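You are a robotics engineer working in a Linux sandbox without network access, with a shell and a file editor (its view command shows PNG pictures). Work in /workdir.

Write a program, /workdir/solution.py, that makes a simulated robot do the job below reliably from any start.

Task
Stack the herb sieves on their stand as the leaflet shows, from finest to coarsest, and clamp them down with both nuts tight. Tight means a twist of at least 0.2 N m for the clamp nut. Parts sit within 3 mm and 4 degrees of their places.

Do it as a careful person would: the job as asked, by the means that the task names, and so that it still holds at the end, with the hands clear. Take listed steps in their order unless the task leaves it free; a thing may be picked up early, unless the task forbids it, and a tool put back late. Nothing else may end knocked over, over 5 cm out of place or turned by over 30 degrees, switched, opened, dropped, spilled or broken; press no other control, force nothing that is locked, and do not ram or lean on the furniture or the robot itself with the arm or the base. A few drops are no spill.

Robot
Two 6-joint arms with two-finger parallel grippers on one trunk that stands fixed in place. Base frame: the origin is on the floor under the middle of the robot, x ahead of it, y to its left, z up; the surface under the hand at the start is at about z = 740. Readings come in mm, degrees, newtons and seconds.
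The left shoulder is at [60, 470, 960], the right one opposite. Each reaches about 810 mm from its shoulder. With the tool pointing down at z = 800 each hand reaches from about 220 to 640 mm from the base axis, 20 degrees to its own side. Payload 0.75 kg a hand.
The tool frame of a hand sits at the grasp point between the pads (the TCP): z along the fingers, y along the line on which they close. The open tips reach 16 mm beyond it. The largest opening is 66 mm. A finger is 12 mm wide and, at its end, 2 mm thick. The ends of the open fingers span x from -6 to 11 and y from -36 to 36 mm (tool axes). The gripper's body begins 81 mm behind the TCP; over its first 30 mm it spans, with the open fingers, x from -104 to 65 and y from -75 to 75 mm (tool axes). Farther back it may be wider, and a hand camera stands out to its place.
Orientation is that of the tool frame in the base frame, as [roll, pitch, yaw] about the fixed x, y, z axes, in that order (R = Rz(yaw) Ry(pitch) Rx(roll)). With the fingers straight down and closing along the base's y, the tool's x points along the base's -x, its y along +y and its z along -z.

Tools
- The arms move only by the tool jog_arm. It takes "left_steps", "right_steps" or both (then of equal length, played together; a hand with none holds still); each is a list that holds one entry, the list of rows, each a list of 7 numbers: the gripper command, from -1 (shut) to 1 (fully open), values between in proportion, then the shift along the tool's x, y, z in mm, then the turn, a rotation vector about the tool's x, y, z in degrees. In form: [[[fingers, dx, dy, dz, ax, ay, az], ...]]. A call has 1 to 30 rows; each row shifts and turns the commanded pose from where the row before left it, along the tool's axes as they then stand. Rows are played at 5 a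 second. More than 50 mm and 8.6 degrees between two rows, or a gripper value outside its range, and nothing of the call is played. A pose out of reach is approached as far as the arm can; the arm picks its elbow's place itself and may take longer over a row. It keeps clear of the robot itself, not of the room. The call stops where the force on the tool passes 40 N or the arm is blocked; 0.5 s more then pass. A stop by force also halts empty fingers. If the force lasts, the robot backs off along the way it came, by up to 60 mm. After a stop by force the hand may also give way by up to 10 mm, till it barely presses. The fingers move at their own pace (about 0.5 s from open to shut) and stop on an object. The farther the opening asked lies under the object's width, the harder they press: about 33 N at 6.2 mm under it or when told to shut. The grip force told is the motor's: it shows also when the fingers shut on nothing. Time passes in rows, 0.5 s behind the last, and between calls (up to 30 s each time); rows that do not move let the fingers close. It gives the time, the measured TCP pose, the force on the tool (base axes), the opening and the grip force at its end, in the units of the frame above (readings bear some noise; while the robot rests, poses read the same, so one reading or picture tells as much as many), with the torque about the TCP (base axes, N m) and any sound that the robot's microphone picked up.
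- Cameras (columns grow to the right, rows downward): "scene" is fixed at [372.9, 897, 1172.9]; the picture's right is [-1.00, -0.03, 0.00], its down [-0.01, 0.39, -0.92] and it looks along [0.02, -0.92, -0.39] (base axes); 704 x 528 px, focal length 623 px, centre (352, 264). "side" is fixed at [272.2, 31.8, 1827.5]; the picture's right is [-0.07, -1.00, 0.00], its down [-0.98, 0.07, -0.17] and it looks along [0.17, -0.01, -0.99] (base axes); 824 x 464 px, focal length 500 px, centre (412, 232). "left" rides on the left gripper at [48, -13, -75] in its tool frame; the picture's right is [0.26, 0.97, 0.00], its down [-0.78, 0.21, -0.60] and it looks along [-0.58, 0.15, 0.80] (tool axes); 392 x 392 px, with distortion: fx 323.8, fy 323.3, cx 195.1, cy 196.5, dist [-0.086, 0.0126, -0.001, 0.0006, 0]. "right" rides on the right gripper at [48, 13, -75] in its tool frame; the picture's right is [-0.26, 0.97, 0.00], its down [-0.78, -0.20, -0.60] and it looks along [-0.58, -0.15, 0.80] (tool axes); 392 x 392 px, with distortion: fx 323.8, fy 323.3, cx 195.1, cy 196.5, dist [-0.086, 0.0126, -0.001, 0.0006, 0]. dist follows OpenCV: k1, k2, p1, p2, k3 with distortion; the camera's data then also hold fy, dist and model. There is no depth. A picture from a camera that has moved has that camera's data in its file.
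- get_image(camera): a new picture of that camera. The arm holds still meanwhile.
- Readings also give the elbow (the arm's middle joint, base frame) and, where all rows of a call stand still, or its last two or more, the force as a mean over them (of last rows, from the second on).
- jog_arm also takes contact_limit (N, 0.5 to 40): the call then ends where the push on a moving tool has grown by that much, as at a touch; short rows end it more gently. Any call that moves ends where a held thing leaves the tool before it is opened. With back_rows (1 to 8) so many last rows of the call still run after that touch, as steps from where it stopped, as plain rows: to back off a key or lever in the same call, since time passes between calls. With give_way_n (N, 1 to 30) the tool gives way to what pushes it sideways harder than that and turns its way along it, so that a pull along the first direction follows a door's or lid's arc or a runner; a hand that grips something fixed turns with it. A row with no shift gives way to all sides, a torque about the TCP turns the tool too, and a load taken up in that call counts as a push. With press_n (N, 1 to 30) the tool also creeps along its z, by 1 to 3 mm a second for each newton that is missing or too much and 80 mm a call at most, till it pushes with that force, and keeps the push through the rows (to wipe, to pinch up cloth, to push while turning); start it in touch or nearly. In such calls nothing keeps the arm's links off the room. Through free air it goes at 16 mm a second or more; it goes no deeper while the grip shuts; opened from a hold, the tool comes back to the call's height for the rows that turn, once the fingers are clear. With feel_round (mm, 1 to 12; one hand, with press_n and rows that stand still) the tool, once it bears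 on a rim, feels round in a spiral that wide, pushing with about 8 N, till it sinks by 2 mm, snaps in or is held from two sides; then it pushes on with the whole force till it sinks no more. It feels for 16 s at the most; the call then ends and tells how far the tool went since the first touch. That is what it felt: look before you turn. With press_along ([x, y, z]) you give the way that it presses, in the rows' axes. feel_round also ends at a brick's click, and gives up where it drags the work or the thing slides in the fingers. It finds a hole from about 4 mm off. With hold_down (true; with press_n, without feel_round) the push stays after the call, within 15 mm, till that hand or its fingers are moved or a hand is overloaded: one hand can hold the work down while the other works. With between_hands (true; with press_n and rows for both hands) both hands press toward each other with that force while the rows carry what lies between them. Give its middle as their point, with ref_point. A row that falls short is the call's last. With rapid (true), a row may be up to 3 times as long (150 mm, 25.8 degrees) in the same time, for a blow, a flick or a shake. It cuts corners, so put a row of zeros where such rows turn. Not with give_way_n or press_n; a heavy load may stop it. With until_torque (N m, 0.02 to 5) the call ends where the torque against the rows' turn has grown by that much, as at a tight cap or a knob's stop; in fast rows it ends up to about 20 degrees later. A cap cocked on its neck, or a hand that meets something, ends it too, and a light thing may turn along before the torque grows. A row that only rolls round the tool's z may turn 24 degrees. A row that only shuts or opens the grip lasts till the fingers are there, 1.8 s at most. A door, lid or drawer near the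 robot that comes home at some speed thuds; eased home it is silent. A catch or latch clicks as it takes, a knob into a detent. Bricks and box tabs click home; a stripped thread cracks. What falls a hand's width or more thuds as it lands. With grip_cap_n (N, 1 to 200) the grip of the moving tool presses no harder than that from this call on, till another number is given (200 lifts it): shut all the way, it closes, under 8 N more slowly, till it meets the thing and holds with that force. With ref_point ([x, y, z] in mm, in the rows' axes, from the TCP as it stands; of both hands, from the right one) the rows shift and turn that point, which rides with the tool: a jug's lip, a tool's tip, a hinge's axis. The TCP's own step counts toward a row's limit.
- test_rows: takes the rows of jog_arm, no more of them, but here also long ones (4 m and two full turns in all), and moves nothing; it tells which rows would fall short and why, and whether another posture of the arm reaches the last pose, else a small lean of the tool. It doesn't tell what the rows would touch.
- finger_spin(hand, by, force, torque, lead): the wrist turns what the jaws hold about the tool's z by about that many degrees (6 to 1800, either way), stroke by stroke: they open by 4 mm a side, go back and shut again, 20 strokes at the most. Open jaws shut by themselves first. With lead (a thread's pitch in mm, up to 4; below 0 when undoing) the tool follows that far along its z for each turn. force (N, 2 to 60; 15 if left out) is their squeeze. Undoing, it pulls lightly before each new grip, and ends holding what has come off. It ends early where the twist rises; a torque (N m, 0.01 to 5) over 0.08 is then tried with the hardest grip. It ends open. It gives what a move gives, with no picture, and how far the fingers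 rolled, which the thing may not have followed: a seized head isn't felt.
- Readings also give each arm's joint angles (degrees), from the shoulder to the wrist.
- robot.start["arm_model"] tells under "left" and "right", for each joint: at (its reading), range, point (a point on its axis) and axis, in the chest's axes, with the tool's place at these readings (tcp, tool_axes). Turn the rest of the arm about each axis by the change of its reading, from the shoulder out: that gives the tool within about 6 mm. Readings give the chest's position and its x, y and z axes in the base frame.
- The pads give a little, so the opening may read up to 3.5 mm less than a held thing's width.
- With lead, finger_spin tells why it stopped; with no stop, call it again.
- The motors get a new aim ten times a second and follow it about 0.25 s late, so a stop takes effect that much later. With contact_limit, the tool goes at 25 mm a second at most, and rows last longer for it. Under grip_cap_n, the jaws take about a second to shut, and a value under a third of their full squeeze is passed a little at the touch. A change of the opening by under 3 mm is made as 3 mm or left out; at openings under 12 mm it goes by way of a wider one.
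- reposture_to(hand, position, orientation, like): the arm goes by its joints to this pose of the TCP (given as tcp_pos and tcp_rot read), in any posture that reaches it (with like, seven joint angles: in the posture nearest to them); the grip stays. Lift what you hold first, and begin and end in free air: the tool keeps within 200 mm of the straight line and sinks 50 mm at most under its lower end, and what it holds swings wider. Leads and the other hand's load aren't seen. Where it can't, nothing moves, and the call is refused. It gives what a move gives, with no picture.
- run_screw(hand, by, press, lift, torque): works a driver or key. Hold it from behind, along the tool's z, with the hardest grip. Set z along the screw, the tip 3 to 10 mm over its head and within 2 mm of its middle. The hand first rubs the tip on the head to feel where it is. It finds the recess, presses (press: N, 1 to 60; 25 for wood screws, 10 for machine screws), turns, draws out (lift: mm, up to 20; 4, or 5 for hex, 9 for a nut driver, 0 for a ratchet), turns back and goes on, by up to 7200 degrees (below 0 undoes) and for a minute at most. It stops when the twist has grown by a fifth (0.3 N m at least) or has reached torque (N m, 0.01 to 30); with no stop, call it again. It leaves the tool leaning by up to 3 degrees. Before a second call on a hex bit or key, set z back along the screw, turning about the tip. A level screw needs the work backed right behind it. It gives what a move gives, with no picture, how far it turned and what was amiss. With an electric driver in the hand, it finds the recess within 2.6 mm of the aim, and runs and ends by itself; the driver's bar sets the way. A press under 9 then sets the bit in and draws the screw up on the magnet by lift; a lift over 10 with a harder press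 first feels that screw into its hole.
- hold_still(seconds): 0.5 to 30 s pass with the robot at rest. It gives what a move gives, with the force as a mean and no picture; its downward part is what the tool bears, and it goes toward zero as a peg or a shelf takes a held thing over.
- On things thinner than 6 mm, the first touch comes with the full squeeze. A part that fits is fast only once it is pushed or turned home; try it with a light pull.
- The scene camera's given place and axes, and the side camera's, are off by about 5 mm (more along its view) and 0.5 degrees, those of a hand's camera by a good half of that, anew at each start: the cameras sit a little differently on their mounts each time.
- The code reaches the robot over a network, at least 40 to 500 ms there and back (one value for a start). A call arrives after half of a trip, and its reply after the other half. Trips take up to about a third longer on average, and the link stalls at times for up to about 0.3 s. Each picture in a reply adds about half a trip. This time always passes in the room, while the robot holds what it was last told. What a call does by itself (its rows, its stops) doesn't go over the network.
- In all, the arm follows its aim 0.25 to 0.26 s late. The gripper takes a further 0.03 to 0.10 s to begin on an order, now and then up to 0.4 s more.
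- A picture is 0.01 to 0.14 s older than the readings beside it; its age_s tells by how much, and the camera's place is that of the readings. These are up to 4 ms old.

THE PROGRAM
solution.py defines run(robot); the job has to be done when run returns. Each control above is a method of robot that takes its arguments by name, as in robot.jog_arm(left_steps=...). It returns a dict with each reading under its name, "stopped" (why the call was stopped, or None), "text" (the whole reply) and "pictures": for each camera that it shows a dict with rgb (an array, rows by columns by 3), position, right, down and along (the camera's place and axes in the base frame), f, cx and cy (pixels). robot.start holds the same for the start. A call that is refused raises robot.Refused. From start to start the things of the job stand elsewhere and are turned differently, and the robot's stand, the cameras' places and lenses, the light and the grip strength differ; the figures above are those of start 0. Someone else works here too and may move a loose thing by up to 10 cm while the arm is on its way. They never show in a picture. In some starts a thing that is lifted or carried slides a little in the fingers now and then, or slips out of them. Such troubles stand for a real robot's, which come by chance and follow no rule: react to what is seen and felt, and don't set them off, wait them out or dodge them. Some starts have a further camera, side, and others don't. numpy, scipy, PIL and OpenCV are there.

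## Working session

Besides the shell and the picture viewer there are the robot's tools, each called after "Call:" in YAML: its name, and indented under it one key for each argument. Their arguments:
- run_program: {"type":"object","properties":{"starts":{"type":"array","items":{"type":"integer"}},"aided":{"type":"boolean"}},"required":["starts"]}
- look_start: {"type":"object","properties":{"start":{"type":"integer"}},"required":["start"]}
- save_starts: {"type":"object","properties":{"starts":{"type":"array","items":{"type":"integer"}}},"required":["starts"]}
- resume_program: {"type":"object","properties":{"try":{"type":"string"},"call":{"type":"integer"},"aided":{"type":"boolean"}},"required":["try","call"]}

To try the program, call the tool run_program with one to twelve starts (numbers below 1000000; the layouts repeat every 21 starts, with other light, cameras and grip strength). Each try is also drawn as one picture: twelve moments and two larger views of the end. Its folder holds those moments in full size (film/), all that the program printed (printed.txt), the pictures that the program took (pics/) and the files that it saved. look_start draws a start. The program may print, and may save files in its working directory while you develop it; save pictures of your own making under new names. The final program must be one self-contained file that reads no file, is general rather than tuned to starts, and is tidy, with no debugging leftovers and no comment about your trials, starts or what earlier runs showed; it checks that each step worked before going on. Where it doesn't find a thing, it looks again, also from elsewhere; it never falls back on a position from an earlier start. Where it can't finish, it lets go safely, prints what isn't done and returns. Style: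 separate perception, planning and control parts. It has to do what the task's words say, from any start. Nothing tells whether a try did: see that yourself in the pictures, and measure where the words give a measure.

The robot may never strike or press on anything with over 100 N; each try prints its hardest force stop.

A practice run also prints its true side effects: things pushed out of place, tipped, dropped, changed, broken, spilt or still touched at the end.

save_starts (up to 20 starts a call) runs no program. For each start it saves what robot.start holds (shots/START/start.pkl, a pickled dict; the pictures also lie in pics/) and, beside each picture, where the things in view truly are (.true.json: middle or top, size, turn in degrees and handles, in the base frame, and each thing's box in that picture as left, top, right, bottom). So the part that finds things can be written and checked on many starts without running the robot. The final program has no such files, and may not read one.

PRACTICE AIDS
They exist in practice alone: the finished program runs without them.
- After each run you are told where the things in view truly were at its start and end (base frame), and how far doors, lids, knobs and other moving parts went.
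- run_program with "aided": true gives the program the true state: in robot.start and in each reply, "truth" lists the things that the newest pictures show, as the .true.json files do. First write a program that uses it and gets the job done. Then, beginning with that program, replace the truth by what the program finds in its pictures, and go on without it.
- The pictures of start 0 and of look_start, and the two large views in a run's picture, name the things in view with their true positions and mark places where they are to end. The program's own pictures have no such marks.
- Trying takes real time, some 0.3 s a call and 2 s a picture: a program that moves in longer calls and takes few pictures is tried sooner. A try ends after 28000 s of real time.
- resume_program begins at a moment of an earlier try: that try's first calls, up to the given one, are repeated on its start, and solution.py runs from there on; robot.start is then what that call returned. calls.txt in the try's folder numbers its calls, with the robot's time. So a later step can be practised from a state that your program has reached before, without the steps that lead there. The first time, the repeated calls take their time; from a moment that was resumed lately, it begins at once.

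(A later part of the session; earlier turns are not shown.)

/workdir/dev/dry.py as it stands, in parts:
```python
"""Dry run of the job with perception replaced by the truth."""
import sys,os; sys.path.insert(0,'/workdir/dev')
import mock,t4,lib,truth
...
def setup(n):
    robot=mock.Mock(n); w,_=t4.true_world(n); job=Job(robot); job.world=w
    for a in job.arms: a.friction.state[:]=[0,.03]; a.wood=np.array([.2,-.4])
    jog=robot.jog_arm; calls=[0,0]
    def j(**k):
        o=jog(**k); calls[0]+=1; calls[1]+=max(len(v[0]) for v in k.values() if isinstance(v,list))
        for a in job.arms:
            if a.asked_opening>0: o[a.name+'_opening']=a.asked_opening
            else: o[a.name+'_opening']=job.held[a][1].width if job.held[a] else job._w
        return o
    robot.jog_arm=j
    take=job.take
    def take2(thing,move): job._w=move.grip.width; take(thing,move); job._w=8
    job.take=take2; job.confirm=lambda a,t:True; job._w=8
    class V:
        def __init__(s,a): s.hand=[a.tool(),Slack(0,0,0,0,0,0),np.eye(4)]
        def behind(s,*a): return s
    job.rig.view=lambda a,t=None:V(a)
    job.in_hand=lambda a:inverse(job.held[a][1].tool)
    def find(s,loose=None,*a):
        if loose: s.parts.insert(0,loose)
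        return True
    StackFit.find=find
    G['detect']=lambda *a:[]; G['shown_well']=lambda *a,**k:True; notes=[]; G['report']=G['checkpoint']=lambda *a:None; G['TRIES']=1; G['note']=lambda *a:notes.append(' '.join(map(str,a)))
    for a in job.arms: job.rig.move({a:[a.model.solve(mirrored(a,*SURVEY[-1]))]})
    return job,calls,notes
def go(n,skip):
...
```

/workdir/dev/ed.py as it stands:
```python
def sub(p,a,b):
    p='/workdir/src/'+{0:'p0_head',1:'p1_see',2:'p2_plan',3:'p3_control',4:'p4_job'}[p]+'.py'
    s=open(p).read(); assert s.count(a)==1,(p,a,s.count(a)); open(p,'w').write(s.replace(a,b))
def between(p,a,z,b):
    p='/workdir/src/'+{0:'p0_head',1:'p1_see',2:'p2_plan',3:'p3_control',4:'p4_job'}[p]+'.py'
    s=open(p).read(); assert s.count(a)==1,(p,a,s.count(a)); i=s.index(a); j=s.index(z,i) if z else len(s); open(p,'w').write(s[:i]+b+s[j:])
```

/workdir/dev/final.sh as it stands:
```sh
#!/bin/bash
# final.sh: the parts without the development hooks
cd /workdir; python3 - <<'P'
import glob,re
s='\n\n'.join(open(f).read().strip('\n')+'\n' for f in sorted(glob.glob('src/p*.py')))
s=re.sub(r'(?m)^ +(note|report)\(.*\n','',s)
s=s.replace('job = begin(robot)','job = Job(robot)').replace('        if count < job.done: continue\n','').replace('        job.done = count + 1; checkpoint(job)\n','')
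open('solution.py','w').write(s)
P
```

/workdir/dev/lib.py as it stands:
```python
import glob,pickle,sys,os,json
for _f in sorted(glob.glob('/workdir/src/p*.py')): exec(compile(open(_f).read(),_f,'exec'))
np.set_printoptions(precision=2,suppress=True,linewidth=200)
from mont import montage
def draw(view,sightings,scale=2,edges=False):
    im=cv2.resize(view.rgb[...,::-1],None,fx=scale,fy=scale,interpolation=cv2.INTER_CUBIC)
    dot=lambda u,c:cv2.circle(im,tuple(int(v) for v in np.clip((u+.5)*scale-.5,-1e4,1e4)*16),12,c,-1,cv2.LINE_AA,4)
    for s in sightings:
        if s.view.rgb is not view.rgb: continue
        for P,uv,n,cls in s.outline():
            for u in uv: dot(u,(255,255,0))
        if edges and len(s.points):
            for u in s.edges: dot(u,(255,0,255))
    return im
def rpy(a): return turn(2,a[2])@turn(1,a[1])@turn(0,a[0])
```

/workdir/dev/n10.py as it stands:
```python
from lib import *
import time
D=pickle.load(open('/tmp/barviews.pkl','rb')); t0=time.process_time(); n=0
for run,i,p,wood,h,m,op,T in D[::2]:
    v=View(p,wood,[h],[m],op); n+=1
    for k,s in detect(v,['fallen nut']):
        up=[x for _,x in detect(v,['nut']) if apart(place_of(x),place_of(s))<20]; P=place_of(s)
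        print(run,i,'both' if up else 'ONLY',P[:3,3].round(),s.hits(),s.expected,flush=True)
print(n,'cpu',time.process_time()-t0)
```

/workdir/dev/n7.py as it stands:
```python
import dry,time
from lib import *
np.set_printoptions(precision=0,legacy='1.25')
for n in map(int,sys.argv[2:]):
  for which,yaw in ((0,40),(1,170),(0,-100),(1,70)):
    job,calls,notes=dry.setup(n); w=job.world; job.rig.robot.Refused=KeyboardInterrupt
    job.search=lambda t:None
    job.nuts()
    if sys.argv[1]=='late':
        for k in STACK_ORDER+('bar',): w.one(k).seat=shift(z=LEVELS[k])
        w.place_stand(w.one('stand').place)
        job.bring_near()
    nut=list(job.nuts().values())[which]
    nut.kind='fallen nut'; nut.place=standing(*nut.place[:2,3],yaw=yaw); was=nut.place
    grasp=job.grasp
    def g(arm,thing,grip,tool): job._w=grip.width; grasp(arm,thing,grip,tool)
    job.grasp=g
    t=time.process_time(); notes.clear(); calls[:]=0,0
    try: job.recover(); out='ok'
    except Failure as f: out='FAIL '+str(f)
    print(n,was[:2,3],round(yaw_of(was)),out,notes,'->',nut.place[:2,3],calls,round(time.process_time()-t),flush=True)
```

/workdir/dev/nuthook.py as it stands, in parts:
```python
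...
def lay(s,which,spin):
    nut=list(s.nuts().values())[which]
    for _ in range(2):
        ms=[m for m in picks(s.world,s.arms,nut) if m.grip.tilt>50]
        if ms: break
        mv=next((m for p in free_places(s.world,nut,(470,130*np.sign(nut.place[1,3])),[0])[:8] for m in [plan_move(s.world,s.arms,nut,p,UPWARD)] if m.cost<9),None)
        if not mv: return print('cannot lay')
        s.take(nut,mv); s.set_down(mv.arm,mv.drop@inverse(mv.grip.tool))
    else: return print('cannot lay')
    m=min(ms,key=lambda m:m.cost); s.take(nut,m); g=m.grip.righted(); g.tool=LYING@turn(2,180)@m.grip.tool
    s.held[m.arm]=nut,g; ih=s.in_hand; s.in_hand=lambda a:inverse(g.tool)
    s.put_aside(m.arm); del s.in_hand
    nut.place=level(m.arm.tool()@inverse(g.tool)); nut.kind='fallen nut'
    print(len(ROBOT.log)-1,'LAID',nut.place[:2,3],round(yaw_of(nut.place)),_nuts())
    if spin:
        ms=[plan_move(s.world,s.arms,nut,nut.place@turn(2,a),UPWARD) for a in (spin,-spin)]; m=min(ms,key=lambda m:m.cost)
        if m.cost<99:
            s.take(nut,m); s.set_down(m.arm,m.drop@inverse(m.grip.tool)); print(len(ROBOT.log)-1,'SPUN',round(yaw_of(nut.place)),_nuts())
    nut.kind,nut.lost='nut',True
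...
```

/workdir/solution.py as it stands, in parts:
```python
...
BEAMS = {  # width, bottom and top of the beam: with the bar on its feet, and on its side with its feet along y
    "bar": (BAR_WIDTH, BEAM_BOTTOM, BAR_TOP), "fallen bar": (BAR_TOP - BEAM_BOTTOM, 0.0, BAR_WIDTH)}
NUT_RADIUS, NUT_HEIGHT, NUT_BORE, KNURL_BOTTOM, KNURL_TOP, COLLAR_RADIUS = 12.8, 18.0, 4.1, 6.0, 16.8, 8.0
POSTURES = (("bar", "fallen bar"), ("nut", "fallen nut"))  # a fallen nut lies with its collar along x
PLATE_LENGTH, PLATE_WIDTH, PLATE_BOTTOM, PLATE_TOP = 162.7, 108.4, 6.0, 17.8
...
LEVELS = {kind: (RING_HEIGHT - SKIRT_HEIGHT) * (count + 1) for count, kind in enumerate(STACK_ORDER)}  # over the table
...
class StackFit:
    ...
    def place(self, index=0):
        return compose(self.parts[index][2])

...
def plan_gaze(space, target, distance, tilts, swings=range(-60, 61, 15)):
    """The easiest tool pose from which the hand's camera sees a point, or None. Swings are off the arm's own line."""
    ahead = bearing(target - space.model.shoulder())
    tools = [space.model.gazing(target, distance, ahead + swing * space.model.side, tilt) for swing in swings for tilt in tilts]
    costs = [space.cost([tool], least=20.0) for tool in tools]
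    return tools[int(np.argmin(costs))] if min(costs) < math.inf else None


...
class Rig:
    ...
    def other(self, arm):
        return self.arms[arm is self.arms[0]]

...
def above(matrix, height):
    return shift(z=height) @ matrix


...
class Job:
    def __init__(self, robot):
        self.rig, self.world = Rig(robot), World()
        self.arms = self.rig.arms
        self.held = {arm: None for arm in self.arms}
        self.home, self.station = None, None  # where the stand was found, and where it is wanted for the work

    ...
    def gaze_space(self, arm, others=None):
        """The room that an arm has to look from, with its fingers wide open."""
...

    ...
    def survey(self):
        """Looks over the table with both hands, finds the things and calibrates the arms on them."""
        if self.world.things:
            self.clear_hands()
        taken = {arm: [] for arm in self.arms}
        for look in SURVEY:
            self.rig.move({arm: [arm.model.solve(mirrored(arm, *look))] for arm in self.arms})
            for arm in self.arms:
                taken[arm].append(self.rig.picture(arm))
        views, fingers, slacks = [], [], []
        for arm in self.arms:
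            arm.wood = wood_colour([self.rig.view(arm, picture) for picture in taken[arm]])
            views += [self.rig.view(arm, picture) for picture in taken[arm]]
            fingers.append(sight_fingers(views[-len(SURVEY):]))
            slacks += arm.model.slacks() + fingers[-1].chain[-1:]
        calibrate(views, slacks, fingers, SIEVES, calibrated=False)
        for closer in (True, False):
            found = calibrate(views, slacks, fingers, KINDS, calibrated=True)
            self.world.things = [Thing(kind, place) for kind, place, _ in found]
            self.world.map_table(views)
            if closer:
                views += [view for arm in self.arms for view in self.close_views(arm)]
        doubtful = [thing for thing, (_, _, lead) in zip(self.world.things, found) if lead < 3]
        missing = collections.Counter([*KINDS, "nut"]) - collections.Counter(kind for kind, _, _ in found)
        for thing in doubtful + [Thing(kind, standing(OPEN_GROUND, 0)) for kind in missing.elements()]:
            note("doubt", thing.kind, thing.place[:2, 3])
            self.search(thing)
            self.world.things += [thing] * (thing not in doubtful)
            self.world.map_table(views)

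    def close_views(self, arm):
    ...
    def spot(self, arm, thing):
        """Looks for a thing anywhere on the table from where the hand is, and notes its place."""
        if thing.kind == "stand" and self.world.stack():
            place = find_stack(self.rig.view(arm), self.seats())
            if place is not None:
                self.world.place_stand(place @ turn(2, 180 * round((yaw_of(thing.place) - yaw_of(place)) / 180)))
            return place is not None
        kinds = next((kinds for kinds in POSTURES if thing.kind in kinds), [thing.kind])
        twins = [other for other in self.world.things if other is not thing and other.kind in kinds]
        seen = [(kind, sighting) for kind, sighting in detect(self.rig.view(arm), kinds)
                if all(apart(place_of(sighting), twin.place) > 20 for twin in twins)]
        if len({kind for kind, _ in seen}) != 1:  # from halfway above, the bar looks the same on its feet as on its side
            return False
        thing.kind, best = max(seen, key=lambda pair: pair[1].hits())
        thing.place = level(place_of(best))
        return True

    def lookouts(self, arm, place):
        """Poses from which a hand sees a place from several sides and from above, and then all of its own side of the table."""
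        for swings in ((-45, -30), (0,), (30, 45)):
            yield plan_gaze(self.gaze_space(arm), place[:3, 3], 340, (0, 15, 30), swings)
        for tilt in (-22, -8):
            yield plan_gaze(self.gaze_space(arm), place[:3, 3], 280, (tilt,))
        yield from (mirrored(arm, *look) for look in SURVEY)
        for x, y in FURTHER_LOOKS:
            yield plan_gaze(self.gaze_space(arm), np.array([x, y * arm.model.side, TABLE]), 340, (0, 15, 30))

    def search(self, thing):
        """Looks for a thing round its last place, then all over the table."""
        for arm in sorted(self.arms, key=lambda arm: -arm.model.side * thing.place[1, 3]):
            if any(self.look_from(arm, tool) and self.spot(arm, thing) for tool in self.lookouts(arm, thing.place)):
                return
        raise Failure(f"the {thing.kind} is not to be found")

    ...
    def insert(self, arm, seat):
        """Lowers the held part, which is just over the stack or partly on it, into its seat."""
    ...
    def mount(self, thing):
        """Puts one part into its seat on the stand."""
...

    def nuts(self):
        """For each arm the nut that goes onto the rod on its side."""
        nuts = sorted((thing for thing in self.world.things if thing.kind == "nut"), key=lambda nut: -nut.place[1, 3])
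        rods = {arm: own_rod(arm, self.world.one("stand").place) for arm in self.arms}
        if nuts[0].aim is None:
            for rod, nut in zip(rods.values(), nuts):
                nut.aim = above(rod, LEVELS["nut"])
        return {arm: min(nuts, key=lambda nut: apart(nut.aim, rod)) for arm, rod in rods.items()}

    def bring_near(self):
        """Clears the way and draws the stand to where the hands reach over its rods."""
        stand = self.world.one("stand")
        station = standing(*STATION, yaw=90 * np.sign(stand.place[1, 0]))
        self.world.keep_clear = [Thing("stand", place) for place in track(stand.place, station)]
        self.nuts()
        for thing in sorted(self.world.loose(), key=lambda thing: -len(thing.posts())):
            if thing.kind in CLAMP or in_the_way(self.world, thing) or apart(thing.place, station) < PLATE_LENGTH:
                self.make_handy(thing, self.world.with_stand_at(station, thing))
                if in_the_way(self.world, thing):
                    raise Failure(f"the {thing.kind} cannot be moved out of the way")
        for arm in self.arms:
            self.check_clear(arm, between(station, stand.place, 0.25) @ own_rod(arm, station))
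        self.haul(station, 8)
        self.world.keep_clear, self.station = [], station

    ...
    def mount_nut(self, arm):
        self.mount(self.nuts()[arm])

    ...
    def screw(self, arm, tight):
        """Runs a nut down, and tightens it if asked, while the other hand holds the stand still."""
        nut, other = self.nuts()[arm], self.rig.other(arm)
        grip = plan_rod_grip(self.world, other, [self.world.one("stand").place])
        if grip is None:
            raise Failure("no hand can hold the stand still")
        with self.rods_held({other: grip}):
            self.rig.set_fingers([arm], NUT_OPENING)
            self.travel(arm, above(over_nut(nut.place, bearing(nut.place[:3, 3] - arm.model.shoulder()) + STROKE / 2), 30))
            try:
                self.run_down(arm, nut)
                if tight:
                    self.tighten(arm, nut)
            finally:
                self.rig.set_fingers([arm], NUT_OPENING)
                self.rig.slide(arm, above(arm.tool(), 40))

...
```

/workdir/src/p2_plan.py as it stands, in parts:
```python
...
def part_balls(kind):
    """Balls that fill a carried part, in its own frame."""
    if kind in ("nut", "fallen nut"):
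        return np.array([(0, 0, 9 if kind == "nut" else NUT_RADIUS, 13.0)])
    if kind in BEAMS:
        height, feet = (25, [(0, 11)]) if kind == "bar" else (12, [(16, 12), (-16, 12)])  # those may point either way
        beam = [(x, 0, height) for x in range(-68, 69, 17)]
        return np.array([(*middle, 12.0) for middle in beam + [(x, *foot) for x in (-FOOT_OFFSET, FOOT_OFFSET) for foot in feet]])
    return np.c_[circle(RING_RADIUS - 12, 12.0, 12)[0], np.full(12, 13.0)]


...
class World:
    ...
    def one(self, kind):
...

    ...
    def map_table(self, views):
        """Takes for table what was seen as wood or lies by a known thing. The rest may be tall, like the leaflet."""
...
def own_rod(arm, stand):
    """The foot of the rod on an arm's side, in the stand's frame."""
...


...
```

Call:
run_program:
  starts: [10,13,5]
  aided: true

```text
start 10: the program ran to its end; ended at 349 s after 171 calls; force stops 0; side effects: none; picture: runs/050_start10/film.png
truly, at the start (base frame, mm): catch pan middle [378.0, -319.0, 753.0], turned -68.0 degrees; green sieve middle [385.0, 6.0, 753.0], turned 20.0 degrees; red sieve middle [391.0, 191.0, 753.0], turned 80.0 degrees; blue sieve middle [574.0, -215.0, 753.0], turned 176.0 degrees; yellow sieve middle [522.0, 318.0, 753.0], turned 38.0 degrees; purple sieve middle [673.0, 117.0, 753.0], turned 88.0 degrees; orange sieve middle [488.0, -520.0, 753.0], turned 82.0 degrees; sieve lid middle [673.0, -241.0, 753.0], turned 92.0 degrees; clamp bar middle [415.0, -173.0, 755.0], turned 38.0 degrees; clamp nut middle [420.0, 105.0, 749.0], turned -158.0 degrees; clamp nut middle [598.0, -443.0, 749.0], turned -168.0 degrees; sieve stand middle [570.0, -70.0, 847.0], turned -90.0 degrees
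truly, at the end (base frame, mm): catch pan middle [378.0, -319.0, 753.0], turned -68.0 degrees; green sieve middle [385.0, 6.0, 753.0], turned 20.0 degrees; red sieve middle [391.0, 191.0, 753.0], turned 80.0 degrees; blue sieve middle [574.0, -215.0, 753.0], turned 176.0 degrees; yellow sieve middle [522.0, 318.0, 753.0], turned 38.0 degrees; purple sieve middle [673.0, 117.0, 753.0], turned 88.0 degrees; orange sieve middle [488.0, -520.0, 753.0], turned 82.0 degrees; sieve lid middle [673.0, -241.0, 753.0], turned 92.0 degrees; clamp bar middle [415.0, -173.0, 755.0], turned 38.0 degrees; clamp nut middle [347.0, 115.0, 749.0], turned -110.0 degrees; clamp nut middle [596.0, -433.0, 749.0], turned 1.0 degrees; sieve stand middle [570.0, -70.0, 847.0], turned -90.0 degrees
64 LAID [409.4  99.2] 56 [([408.0, 109.0, 753.0], 90), ([598.0, -443.0, 749.0], 0)]
70 spot fallen nut [408.8 100.4] 54
110 spot nut [348.1 110.8] 0
110 NOW [array([348.1, 110.8]), array([ 592.8, -448.3])] [([347.0, 115.0, 749.0], 0), ([598.0, -443.0, 749.0], 0)]
125 LAID [ 589.9 -441.1] 88 [([347.0, 115.0, 749.0], 0), ([593.0, -431.0, 753.0], 90)]
145 SPUN -52 [([347.0, 115.0, 749.0], 0), ([597.0, -439.0, 753.0], 90)]
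149 spot fallen nut [ 590.5 -441.9] -53
170 spot nut [ 591.7 -438.8] 0
170 NOW [array([348.1, 110.8]), array([ 591.7, -438.8])] [([347.0, 115.0, 749.0], 0), ([596.0, -433.0, 749.0], 0)]
The sieves are stacked and clamped.
calls 171 pics 47 cpu 69

start 13: the program ran to its end; ended at 335 s after 158 calls; force stops 0; side effects: none; picture: runs/050_start13/film.png
truly, at the start (base frame, mm): catch pan middle [359.0, -307.0, 753.0], turned -62.0 degrees; green sieve middle [273.0, 175.0, 753.0], turned 53.0 degrees; red sieve middle [343.0, 336.0, 753.0], turned -119.0 degrees; blue sieve middle [601.0, -144.0, 753.0], turned -79.0 degrees; yellow sieve middle [591.0, 345.0, 753.0], turned 117.0 degrees; purple sieve middle [657.0, 136.0, 753.0], turned 95.0 degrees; orange sieve middle [316.0, -62.0, 753.0], turned 168.0 degrees; sieve lid middle [441.0, -165.0, 753.0], turned -172.0 degrees; clamp bar middle [432.0, 32.0, 755.0], turned -87.0 degrees; clamp nut middle [541.0, 195.0, 749.0], turned 52.0 degrees; clamp nut middle [600.0, -256.0, 749.0], turned 47.0 degrees; sieve stand middle [520.0, 30.0, 847.0], turned -90.0 degrees; leaflet middle [798.0, -158.0, 873.0], turned -81.0 degrees
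truly, at the end (base frame, mm): catch pan middle [359.0, -307.0, 753.0], turned -62.0 degrees; green sieve middle [273.0, 175.0, 753.0], turned 53.0 degrees; red sieve middle [343.0, 336.0, 753.0], turned -119.0 degrees; blue sieve middle [601.0, -144.0, 753.0], turned -79.0 degrees; yellow sieve middle [591.0, 345.0, 753.0], turned 117.0 degrees; purple sieve middle [657.0, 136.0, 753.0], turned 95.0 degrees; orange sieve middle [316.0, -62.0, 753.0], turned 168.0 degrees; sieve lid middle [441.0, -165.0, 753.0], turned -172.0 degrees; clamp bar middle [432.0, 32.0, 755.0], turned -87.0 degrees; clamp nut middle [534.0, 217.0, 749.0], turned 79.0 degrees; clamp nut middle [602.0, -260.0, 749.0], turned 33.0 degrees; sieve stand middle [520.0, 30.0, 847.0], turned -90.0 degrees; leaflet middle [798.0, -158.0, 873.0], turned -81.0 degrees
48 spot pan [ 358.1 -312.8] 0
50 spot lid [ 443.2 -172.2] 0
66 LAID [539.9 200.1] -80 [([539.0, 204.0, 753.0], 90), ([600.0, -256.0, 749.0], 0)]
74 spot fallen nut [547.9 200.5] -83
94 spot nut [541.5 210.6] 0
94 NOW [array([541.5, 210.6]), array([ 600.8, -262.7])] [([534.0, 217.0, 749.0], 0), ([600.0, -256.0, 749.0], 0)]
109 LAID [ 598.6 -270.7] 88 [([534.0, 217.0, 749.0], 0), ([601.0, -260.0, 753.0], 90)]
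128 SPUN -52 [([534.0, 217.0, 749.0], 0), ([602.0, -264.0, 753.0], 90)]
138 spot fallen nut [ 602.  -268.7] -51
157 spot nut [ 603.4 -267.5] 0
157 NOW [array([541.5, 210.6]), array([ 603.4, -267.5])] [([534.0, 217.0, 749.0], 0), ([602.0, -260.0, 749.0], 0)]
The sieves are stacked and clamped.
calls 158 pics 49 cpu 71

start 5: the program ran to its end; ended at 427 s after 181 calls; force stops 0; side effects: none; picture: runs/050_start5/film.png
truly, at the start (base frame, mm): catch pan middle [405.0, -459.0, 753.0], turned -168.0 degrees; green sieve middle [387.0, -208.0, 753.0], turned -124.0 degrees; red sieve middle [446.0, 274.0, 753.0], turned -72.0 degrees; blue sieve middle [620.0, -418.0, 753.0], turned 175.0 degrees; yellow sieve middle [479.0, 121.0, 753.0], turned 179.0 degrees; purple sieve middle [536.0, -8.0, 753.0], turned -114.0 degrees; orange sieve middle [360.0, -335.0, 753.0], turned 150.0 degrees; sieve lid middle [493.0, -578.0, 753.0], turned -89.0 degrees; clamp bar middle [653.0, -165.0, 755.0], turned -103.0 degrees; clamp nut middle [386.0, 4.0, 749.0], turned -66.0 degrees; clamp nut middle [618.0, -292.0, 749.0], turned -114.0 degrees; sieve stand middle [520.0, -170.0, 847.0], turned -90.0 degrees
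truly, at the end (base frame, mm): catch pan middle [405.0, -459.0, 753.0], turned -168.0 degrees; green sieve middle [387.0, -208.0, 753.0], turned -124.0 degrees; red sieve middle [446.0, 274.0, 753.0], turned -72.0 degrees; blue sieve middle [620.0, -418.0, 753.0], turned 175.0 degrees; yellow sieve middle [479.0, 121.0, 753.0], turned 179.0 degrees; purple sieve middle [536.0, -8.0, 753.0], turned -114.0 degrees; orange sieve middle [360.0, -335.0, 753.0], turned 150.0 degrees; sieve lid middle [493.0, -578.0, 753.0], turned -89.0 degrees; clamp bar middle [653.0, -165.0, 755.0], turned -103.0 degrees; clamp nut middle [354.0, -128.0, 749.0], turned 76.0 degrees; clamp nut middle [476.0, -385.0, 749.0], turned 51.0 degrees; sieve stand middle [520.0, -170.0, 847.0], turned -90.0 degrees; cooling coil middle [340.0, 750.0, 793.0], turned -90.0 degrees; tall tripod middle [535.0, 665.0, 789.0], turned -90.0 degrees; parts block middle [340.0, 750.0, 750.0], turned -90.0 degrees
47 spot pan [ 396.9 -464.3] 0
63 LAID [389.7 -13.4] -24 [([394.0, -10.0, 753.0], 90), ([618.0, -292.0, 749.0], 0)]
67 spot fallen nut [390.3 -12. ] -21
105 spot nut [ 351.8 -130.5] 0
105 NOW [array([ 351.8, -130.5]), array([ 612.6, -298.2])] [([354.0, -128.0, 749.0], 0), ([618.0, -292.0, 749.0], 0)]
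121 LAID [ 608.1 -310.9] 64 [([354.0, -128.0, 749.0], 0), ([614.0, -297.0, 753.0], 90)]
139 SPUN -76 [([354.0, -128.0, 749.0], 0), ([613.0, -309.0, 753.0], 90)]
143 spot fallen nut [ 607.6 -312.8] -78
180 spot nut [ 470.1 -390.6] 0
180 NOW [array([ 351.8, -130.5]), array([ 470.1, -390.6])] [([354.0, -128.0, 749.0], 0), ([476.0, -385.0, 749.0], 0)]
The sieves are stacked and clamped.
calls 181 pics 49 cpu 75
```

```bash
cd /workdir; cat /tmp/n10.txt; for s in 10 13 5; do echo == $s; grep -v "# cp" runs/050_start$s/report.txt | cut -c1-170; done
```

```text
== 10
51  confirm nut 125/143 all 125/143 | err [-0.4 -4.9  0.5] at [420.0, 105.0, 749.0] tilt 0
70 # carry fallen nut left 0 [350. 120.]
75  confirm fallen nut 79/98 all 79/98 | err [ 1.2 -8.9 -1.5] at [408.0, 109.0, 753.0] tilt 90
82  hand fallen nut 56/72 all 56/72 | err [ 1.5 -7.9 -1. ] at [352.0, 132.0, 806.0] tilt 90
87 # righting left 51 2.1721878573638946 [350. 120.] 59.99999999999999
91  confirm fallen nut 93/98 all 93/98 | err [ 1.9 -9.4 -0.2] at [347.0, 123.0, 753.0] tilt 90
101  hand nut 81/99 all 81/99 | err [ 3.7 -4.6  1.2] at [347.0, 117.0, 797.0] tilt 1
114  confirm nut 124/143 all 124/143 | err [-5.  -4.3 -0.3] at [598.0, -443.0, 749.0] tilt 0
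130  confirm fallen nut 92/98 all 92/98 | err [-3.9 -8.8  0.4] at [593.0, -431.0, 753.0] tilt 90
139  hand fallen nut 70/70 all 70/70 | err [-6.5 -2.9  0.9] at [597.0, -436.0, 802.0] tilt 90
149 # righting right 51 2.5080686730395074 [ 590.5 -441.9] -53.18125186743505
152  confirm fallen nut 94/98 all 94/98 | err [-8.6 -1.5 -0.3] at [597.0, -439.0, 753.0] tilt 90
161  hand nut 76/93 all 76/93 | err [-4.2 -6.3  1.2] at [591.0, -430.0, 794.0] tilt 0
== 13
46 # doubt pan [ 360.  -310.7]
48 # doubt lid [ 444.  -170.8]
53  confirm nut 117/143 all 117/143 | err [ 7.2 -5.8  0.7] at [541.0, 195.0, 749.0] tilt 0
74 # righting left 51 2.473521739816392 [547.9 200.5] -83.01176924317923
77  confirm fallen nut 85/98 all 85/98 | err [ 6.4 -3.7  0.1] at [539.0, 204.0, 753.0] tilt 90
86  hand nut 81/88 all 81/88 | err [ 8.2 -6.8  2.3] at [532.0, 219.0, 797.0] tilt 2
98  confirm nut 119/143 all 119/143 | err [ 2.6 -8.4  1.5] at [600.0, -256.0, 749.0] tilt 0
114  confirm fallen nut 85/98 all 85/98 | err [  2.2 -12.3   1.6] at [601.0, -260.0, 753.0] tilt 90
122  hand fallen nut 67/67 all 67/67 | err [ 0.  -5.1  1.7] at [597.0, -265.0, 804.0] tilt 90
138 # righting right 51 3.3813181416820965 [ 602.  -268.7] -51.3497432128165
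141  confirm fallen nut 84/98 all 84/98 | err [ 0.4 -5.5  0.7] at [602.0, -264.0, 753.0] tilt 90
149  hand nut 71/87 all 71/87 | err [ 3.  -9.3  3.9] at [590.0, -260.0, 788.0] tilt 3
== 5
45 # doubt pan [ 398.1 -463.2]
51  confirm nut 128/143 all 128/143 | err [-0.3 -6.2  1.8] at [386.0, 4.0, 749.0] tilt 0
67 # carry fallen nut right 10 [ 351.1 -141.8]
72  confirm fallen nut 96/98 all 96/98 | err [-5.3 -2.2  2.2] at [394.0, -10.0, 753.0] tilt 90
82  hand fallen nut 59/65 all 59/65 | err [-5.   0.9  2.5] at [354.0, -140.0, 807.0] tilt 90
87 # righting right 51 2.1941110565176105 [ 350. -140.] -59.99999999999999
90  confirm fallen nut 90/98 all 90/98 | err [-5.3  2.2  1. ] at [357.0, -141.0, 753.0] tilt 90
97  hand nut 74/85 all 74/85 | err [-2.8 -2.8  3.5] at [351.0, -126.0, 798.0] tilt 1
110  confirm nut 132/143 all 132/143 | err [-5.6 -9.1 -0.7] at [618.0, -292.0, 749.0] tilt 0
126  confirm fallen nut 96/98 all 96/98 | err [ -6.3 -10.7   0.6] at [614.0, -297.0, 753.0] tilt 90
134  hand fallen nut 66/66 all 66/66 | err [-5.3 -1.5  0.7] at [613.0, -309.0, 802.0] tilt 91
143 # carry fallen nut right 0 [ 470. -400.]
148  confirm fallen nut 91/98 all 91/98 | err [-4.9 -1.9  0.6] at [613.0, -309.0, 753.0] tilt 90
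155  hand fallen nut 70/70 all 70/70 | err [-6.9 -1.7  0.4] at [475.0, -397.0, 806.0] tilt 90
161 # righting right 51 2.573438271177106 [ 470. -400.] -59.99999999999999
165  confirm fallen nut 92/98 all 92/98 | err [-7.7  1.  -0.9] at [479.0, -398.0, 753.0] tilt 90
172  hand nut 74/86 all 74/86 | err [-4.6 -4.7  1.1] at [475.0, -386.0, 798.0] tilt 1
```

```bash
cd /workdir/dev; cat > /tmp/e.py <<'P'
import sys; sys.path.insert(0,'/workdir/dev')
from ed import *
between(4,'    def nuts(self):','    def bring_near','')
sub(4,'''        self.nuts()
''','')
sub(4,'''            self.world.map_table(views)

    def close_views''','''            self.world.map_table(views)
        self.allot_nuts()

    def allot_nuts(self):
        """Gives each arm the nut on its side, to go onto the rod on its side."""
        nuts = sorted((thing for thing in self.world.things if thing.kind in NUTS), key=lambda nut: -nut.place[1, 3])
        self.nuts = dict(zip(self.arms, nuts))
        for arm, nut in self.nuts.items():
            nut.aim = above(own_rod(arm, self.world.one("stand").place), LEVELS["nut"])

    def close_views''')
sub(4,'self.mount(self.nuts()[arm])','self.mount(self.nuts[arm])')
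sub(4,'self.nuts()[arm], self.rig.other(arm)','self.nuts[arm], self.rig.other(arm)')
sub(4,'''        self.held = {arm: None for arm in self.arms}
''','''        self.held, self.nuts = {arm: None for arm in self.arms}, {}
''')
sub(0,'''POSTURES = (("bar", "fallen bar"), ("nut", "fallen nut"))  # a fallen nut lies with its collar along x''',
'''NUTS = ("nut", "fallen nut")  # on its collar, and on its side with its collar along x''')
sub(4,'for kinds in POSTURES if','for kinds in (BEAMS, NUTS) if')
sub(2,'''if kind in ("nut", "fallen nut"):''','if kind in NUTS:')
P
python3 /tmp/e.py; grep -n "nuts" ../src/*.py; grep -n "def own_rod" -A4 ../src/p2_plan.py; sed -i 's/^    return job,calls,notes/    job.allot_nuts(); return job,calls,notes/' dry.py; sed -i 's/job.nuts()\.values/job.nuts.values/; /^    job.nuts()$/d' n7.py; sed -i 's/s\.nuts()/s.nuts/g' nuthook.py; cat /tmp/n10.txt
(timeout 200 python3 n7.py early 3 > /tmp/a.txt 2>&1 &); timeout 300 python3 dry.py all 0 5 9; cat /tmp/a.txt; cd ..; dev/final.sh; python3 -m py_compile solution.py; awk '{ if (length($0)>130) print FNR": "length($0) }' solution.py; diff dev/final_v3.txt solution.py
```

```text
../src/p0_head.py:1:"""Stack the herb sieves on their stand, finest first, and clamp them with the bar and both nuts.
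../src/p4_job.py:60:        self.held, self.nuts = {arm: None for arm in self.arms}, {}
../src/p4_job.py:141:        self.allot_nuts()
../src/p4_job.py:143:    def allot_nuts(self):
../src/p4_job.py:145:        nuts = sorted((thing for thing in self.world.things if thing.kind in NUTS), key=lambda nut: -nut.place[1, 3])
../src/p4_job.py:146:        self.nuts = dict(zip(self.arms, nuts))
../src/p4_job.py:147:        for arm, nut in self.nuts.items():
../src/p4_job.py:588:    # The job: the nuts
../src/p4_job.py:592:        self.mount(self.nuts[arm])
../src/p4_job.py:646:        nut, other = self.nuts[arm], self.rig.other(arm)
585:def own_rod(arm, stand):
586-    """The foot of the rod on an arm's side, in the stand's frame."""
587-    return shift(x=ROD_OFFSET * arm.model.side * np.sign(stand[1, 0]))
588-
589-
0 [400, 2811] carry bar left 0 [410. 180.]; carry lid right 0 [ 400. -200.]; green left 41 1
5 [439, 3161] carry bar right 41 [ 585. -585.]; carry green right 0 [ 344. -203.]; carry purple left 35 [ 330. -138.]; carry nut left 10 [400. 198.]
9 [405, 2807] carry green left 0 [373. 163.]; carry nut right 0 [ 400. -200.]; purple left 51 1
3 [372. 287.] 40 ok ['carry fallen nut left 0 [360. 230.]', 'righting left 51 2.30733692569798 [360. 230.] 59.99999999999999'] -> [360. 230.] [26, 176] 7
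3 [ 284. -270.] 170 ok ['carry fallen nut right 0 [ 400. -190.]', 'righting right 51 2.2291563156065592 [ 400. -190.] -59.99999999999999'] -> [ 400. -190.] [26, 209] 1
3 [372. 287.] -100 FAIL no hand can stand the fallen nut up [] -> [372. 287.] [0, 0] 10
3 [ 284. -270.] 70 FAIL no hand can stand the fallen nut up [] -> [ 284. -270.] [0, 0] 13
32a33
> NUTS = ("nut", "fallen nut")  # on its collar, and on its side with its collar along x
363,364c364,367
< def seam(colour):
<     """Where a part meets the ring under it, known by that ring's colour. A sieve's own is broken up there by its label."""
---
> def band_edge(radius, z, way, colour):
>     """The near half of the upper (way 1) or lower (way -1) edge of a round band of one colour."""
>     arc = near_arc(radius, z, colour)
> 
366,367c369,370
<         points, tangents, _, _ = near_arc(RING_RADIUS, SKIRT_HEIGHT, None)(eye)
<         return points, tangents, np.tile([0.0, 0.0, 1.0], (len(points), 1)), colour
---
>         points, tangents, _, _ = arc(eye)
>         return points, tangents, np.tile([0.0, 0.0, way], (len(points), 1)), colour
370a374,382
> def placed(matrix, piece):
>     """A piece of outline that is given in another frame."""
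>     def moved(eye):
>         points, tangents, out, colour = piece(transform(inverse(matrix), eye))
>         return transform(matrix, points), tangents @ matrix[:3, :3].T, out @ matrix[:3, :3].T, colour
>     return moved
> 
> 
> LYING = shift(x=12.5, z=NUT_RADIUS) @ turn(1, -90)  # the nut's frame in that of the fallen nut
374a387,391
> NUT_EDGES = [turned(KNURL, None, 48), flanks(NUT_RADIUS, KNURL_BOTTOM, KNURL_TOP, None, step=1.5),
>              disc(NUT_BORE, NUT_HEIGHT, None, 36, hole=True)]
> NUT_SIDE = [  # what looks grey of a fallen nut, whose ends mirror the table
>     band_edge(NUT_RADIUS, NUT_HEIGHT - 0.4, 1, "grey"), band_edge(NUT_RADIUS, KNURL_BOTTOM, -1, "grey"),
>     band_edge(COLLAR_RADIUS, 0, -1, "grey"), flanks(NUT_RADIUS, KNURL_BOTTOM, KNURL_TOP, "grey", step=0.7)]
401a419
>     "fallen nut": [placed(LYING, piece) for piece in NUT_SIDE],
408,409c426
<     "nut": [turned(KNURL, None, 48), flanks(NUT_RADIUS, KNURL_BOTTOM, KNURL_TOP, None, step=1.5),
<             near_arc(NUT_RADIUS, KNURL_TOP, "grey"), disc(NUT_BORE, NUT_HEIGHT, None, 36, hole=True)]}
---
>     "nut": NUT_EDGES + [near_arc(NUT_RADIUS, KNURL_TOP, "grey")], "fallen nut": [placed(LYING, piece) for piece in NUT_EDGES]}
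412c429,431
< SEATED = {**NESTED, **{kind: NESTED[kind] + [seam(under)] for under, kind in zip(SIEVES, STACK_ORDER[2:])}}
---
> SEATED = {  # where a part meets the ring under it shows by that ring's colour; a sieve's own is broken up by its label
>     **NESTED, **{kind: NESTED[kind] + [band_edge(RING_RADIUS, SKIRT_HEIGHT, 1, under)]
>                  for under, kind in zip(SIEVES, STACK_ORDER[2:])}}
669,671c688,690
<     "nut": ("grey", NUT_HEIGHT, 2 * NUT_RADIUS), "stand": ("dark", SEAT_TOP - 4, 2 * SEAT_RADIUS),
<     "plate": ("grey", PLATE_TOP, PLATE_LENGTH)}
< OBLONG = (*BEAMS, "stand")
---
>     "nut": ("grey", NUT_HEIGHT, 2 * NUT_RADIUS), "fallen nut": ("grey", NUT_RADIUS, 2 * NUT_RADIUS),
>     "stand": ("dark", SEAT_TOP - 4, 2 * SEAT_RADIUS), "plate": ("grey", PLATE_TOP, PLATE_LENGTH)}
> OBLONG = (*BEAMS, "fallen nut", "stand")
726a746,756
> def collar_shows(sighting):
>     """Whether a fallen nut is seen side on and amid wood, with a grey knurl and a narrower collar at just one end."""
>     view, nut = sighting.view, place_of(sighting) @ LYING
>     inside, outside = (sample(view.map("grey"), view.pixels(transform(nut, points))) for points in (
>         [(12, 4, 12), (12, -4, 12), (6.5, 0, 3)], [(0, 12, 1), (0, -12, 1), (8, 0, NUT_HEIGHT + 5)]))
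>     middle = (inverse(compose(view.chain)) @ nut @ shift(z=NUT_HEIGHT / 2))[:3]
>     around = view.project(middle[:, 3] + circle(1.6 * NUT_RADIUS, 0, 24)[0])
>     amid_wood = (sample(view.map("wood"), around) * view.shows(around)).mean() > 0.7
>     return abs(unit(middle[:, 3]) @ middle[:, 2]) < 0.36 and amid_wood and inside.min() > 0.6 and outside.max() < 0.5
> 
> 
729a760,761
>     if kind == "fallen nut":
>         return shown_well(sighting, share=0.54, least=80) and collar_shows(sighting)
753c785
< def sight(view, kind, guess, reach, calibrated=True, any_yaw=False):
---
> def sight(view, kind, guess, reach, calibrated):
755c787
<     yaws = (np.arange(0, 180, 7.5) if any_yaw else (-6, 0, 6)) if kind in OBLONG else (0,)
---
>     yaws = np.arange(0, 360 if kind == "fallen nut" else 180, 7.5) if kind in OBLONG else (0,)
776c808
<             sighting = sight(view, kind, guess, 0.35 * BLOBS[kind][2], calibrated, any_yaw=True)
---
>             sighting = sight(view, kind, guess, 0.35 * BLOBS[kind][2], calibrated)
922,923c954,955
<     if kind == "nut":
<         return np.array([(0, 0, 9, 13.0)])
---
>     if kind in NUTS:
>         return np.array([(0, 0, 9 if kind == "nut" else NUT_RADIUS, 13.0)])
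1034a1067,1068
>         elif self.kind == "fallen nut":
>             posts = [(0, 0, NUT_RADIUS + 2, 2 * NUT_RADIUS)]
1208c1242,1243
<     "nut": (5.0, NUT_HEIGHT, 2 * NUT_RADIUS, 46.0)}
---
>     "nut": (5.0, NUT_HEIGHT, 2 * NUT_RADIUS, 46.0),
>     "fallen nut": (5.5, 2 * NUT_RADIUS, 2 * NUT_RADIUS, 50.0)}
1214c1249
< BAR_YAWS = [90, 45, 135, 0]
---
> YAWS = {"fallen nut": [0, -60, 60], **{kind: [90, 45, 135, 0] for kind in BEAMS}}  # how things may be turned on the table
1220c1255,1258
<     """How a hand holds a kind of part. The side tells which wall of a ring is pinched, or puts a bar's grip off its middle."""
---
>     """How a hand holds a kind of part.
> 
>     The side tells which wall of a ring is pinched, puts a bar's grip off its middle, or comes at a fallen nut from its collar.
>     """
1231c1269
<             ahead, aside = (lowest[0] - 2) * ramp(tilt, 0, 30) + side * BAR_LENGTH / 5, 0
---
>             ahead, aside = (lowest[0] - 2) * ramp(tilt, 0, 30) + side * BAR_LENGTH / 5 * (kind in BEAMS), 0
1234c1272
<         self.tool = shift(-ahead, -aside, floor - lowest[2]) @ tool
---
>         self.tool = turn(2, 180 * side * (kind == "fallen nut")) @ shift(-ahead, -aside, floor - lowest[2]) @ tool
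1243a1282,1287
>     def righted(self):
>         """The same hold on a fallen nut, once the wrist has rolled it upright."""
>         grip = Grip("nut", self.tilt - 90, 0)
>         grip.tool = inverse(LYING) @ self.tool
>         return grip
> 
1245,1246c1289,1292
<         if self.kind in BEAMS:
<             return [yaw_of(place), yaw_of(place) + 180]
---
>         if self.kind in OBLONG:
>             return [yaw_of(place)] + [yaw_of(place) + 180] * (self.kind in BEAMS)
>         if self.tilt < 0:
>             return np.arange(0, 360, 8)
1268,1269c1314,1315
<     sides = {"lid": (0,), "bar": (0,) if mounting else (0, 1), "fallen bar": (1.65,), "nut": (0,)}.get(kind, (1, -1))
<     return [Grip(kind, tilt, side) for tilt in tilts for side in sides]
---
>     sides = {"lid": (0,), "bar": (0,) if mounting else (0, 1), "fallen bar": (1.65,), "nut": (0,), "fallen nut": (0, 1)}
>     return [Grip(kind, tilt, side) for tilt in tilts for side in sides.get(kind, (1, -1))]
1324a1371,1376
> def plan_righting(world, arms, nut):
>     """The easiest way to take a fallen nut from its top, and so aslant that a roll of the wrist can stand it on the table."""
>     moves = [move for move in picks(world, arms, nut) if move.grip.tilt > 50 and not move.grip.side]
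>     return min(moves + [Move(math.inf)], key=lambda move: move.cost)
> 
> 
1340c1392
<     yaws = [yaw_of(tool @ inverse(grip.tool))] + BAR_YAWS * (thing.kind in BEAMS)
---
>     yaws = [yaw_of(tool @ inverse(grip.tool))] + YAWS.get(thing.kind, [])
1354,1355c1406,1408
<     """How hard it is to mount a thing from where it stands. If no hand can, that grows with the way still to go."""
<     return min(plan_mounting(world, arms, thing).cost, 4 * AWKWARD + math.dist(thing.place[:2, 3], handy_spot(world, thing)) / 10)
---
>     """How hard it is to mount or right a thing from where it is. If no hand can, that grows with the way still to go."""
>     plan = plan_righting if thing.kind == "fallen nut" else plan_mounting
>     return min(plan(world, arms, thing).cost, 4 * AWKWARD + math.dist(thing.place[:2, 3], handy_spot(world, thing)) / 10)
1363c1416
<         for place in free_places(world, thing, near, BAR_YAWS if thing.kind == "bar" else [0]):
---
>         for place in free_places(world, thing, near, YAWS.get(thing.kind, [0])):
1790c1843
<         self.held = {arm: None for arm in self.arms}
---
>         self.held, self.nuts = {arm: None for arm in self.arms}, {}
1869a1923,1930
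>         self.allot_nuts()
> 
>     def allot_nuts(self):
>         """Gives each arm the nut on its side, to go onto the rod on its side."""
>         nuts = sorted((thing for thing in self.world.things if thing.kind in NUTS), key=lambda nut: -nut.place[1, 3])
>         self.nuts = dict(zip(self.arms, nuts))
>         for arm, nut in self.nuts.items():
>             nut.aim = above(own_rod(arm, self.world.one("stand").place), LEVELS["nut"])
1901,1902c1962,1964
<         twins = [other for other in self.world.things if other is not thing and other.kind == thing.kind]
<         seen = [(kind, sighting) for kind, sighting in detect(self.rig.view(arm), BEAMS if thing.kind in BEAMS else [thing.kind])
---
>         kinds = next((kinds for kinds in (BEAMS, NUTS) if thing.kind in kinds), [thing.kind])
>         twins = [other for other in self.world.things if other is not thing and other.kind in kinds]
>         seen = [(kind, sighting) for kind, sighting in detect(self.rig.view(arm), kinds)
1911c1973
<         """Poses from which a hand sees a place from several sides, and then all of its own side of the table."""
---
>         """Poses from which a hand sees a place from several sides and from above, and then all of its own side of the table."""
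1913a1976,1977
>         for tilt in (-22, -8):
>             yield plan_gaze(self.gaze_space(arm), place[:3, 3], 280, (tilt,))
1956c2020
<         turned_by = wrap(yaw_of(thing.place) - yaw_of(planned), 180) * (thing.kind in BEAMS)
---
>         turned_by = wrap(yaw_of(thing.place) - yaw_of(planned), 180) * (thing.kind in OBLONG)
2014c2078
<     def stand_up(self, thing):
---
>     def right_bar(self, thing):
2036a2101,2112
>     def right_nut(self, thing):
>         """Takes a fallen nut aslant, rolls the wrist over and stands the nut on its collar. It is turned first, if need be."""
>         self.make_handy(thing, self.world)
>         move = plan_righting(self.world, self.arms, thing)
>         if move.cost == math.inf:
>             raise Failure("no hand can stand the fallen nut up")
>         self.take(thing, move)
>         thing.kind, thing.lost, self.held[move.arm] = "nut", True, (thing, move.grip.righted())
>         self.put_aside(move.arm)
>         self.check_unmoved(thing, 15)
>         thing.lost = False
> 
2260,2268d2335
<     def nuts(self):
<         """For each arm the nut that goes onto the rod on its side."""
<         nuts = sorted((thing for thing in self.world.things if thing.kind == "nut"), key=lambda nut: -nut.place[1, 3])
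<         rods = {arm: own_rod(arm, self.world.one("stand").place) for arm in self.arms}
<         if nuts[0].aim is None:
<             for rod, nut in zip(rods.values(), nuts):
<                 nut.aim = above(rod, LEVELS["nut"])
<         return {arm: min(nuts, key=lambda nut: apart(nut.aim, rod)) for arm, rod in rods.items()}
< 
2274d2340
<         self.nuts()
2295c2361
<         self.mount(self.nuts()[arm])
---
>         self.mount(self.nuts[arm])
2347c2413
<         nut, other = self.nuts()[arm], self.rig.other(arm)
---
>         nut, other = self.nuts[arm], self.rig.other(arm)
2407c2473
<         """Frees both hands, finds again what was lost, rights a fallen bar and fetches the stand if it has been moved."""
---
>         """Frees both hands, finds again what was lost, rights what has fallen and fetches the stand if it has been moved."""
2417c2483,2485
<                 self.stand_up(thing)
---
>                 self.right_bar(thing)
>             elif thing.kind == "fallen nut":
>                 self.right_nut(thing)
```

```bash
cd /workdir/dev; cat > /tmp/e.py <<'P'
import sys; sys.path.insert(0,'/workdir/dev')
from ed import *
between(4,'    def lookouts(self, arm, place):','        yield from (mirrored','''    def lookouts(self, arm, thing):
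        """Poses from which a hand sees a thing's last place from several sides, and then all of its own side of the table."""
        for swings in ((-45, -30), (0,), (30, 45)):
            yield plan_gaze(self.gaze_space(arm), thing.place[:3, 3], 340, (0, 15, 30), swings)
        if thing.kind in NUTS:  # from straight above a fallen one shows side on, however it lies
            yield from (plan_gaze(self.gaze_space(arm), thing.place[:3, 3], 280, (tilt,)) for tilt in (-22, -8))
''')
sub(4,'self.lookouts(arm, thing.place)','self.lookouts(arm, thing)')
P
python3 /tmp/e.py; cat /tmp/n10.txt; python3 - <<'P'
import dry
from lib import *
job,_,_=dry.setup(13)
for t in (job.nuts[job.arms[0]],job.world.one('stand')):
    print(t.kind,[x is not None for x in job.lookouts(job.arms[0],t)])
P
cd ..; dev/final.sh; python3 -m py_compile solution.py; grep -nE "\bnote\(|report\(|checkpoint|begin\(" solution.py; cp solution.py dev/final_v4.txt; cp -r src src_v9; pkill -f n10.py
```

```text
nut [True, True, True, False, True, True, True, True, True, True, True, True, True, True, True, True, True, True, True]
stand [True, True, True, True, True, True, True, True, True, True, True, True, True, True, True, True, True]
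```

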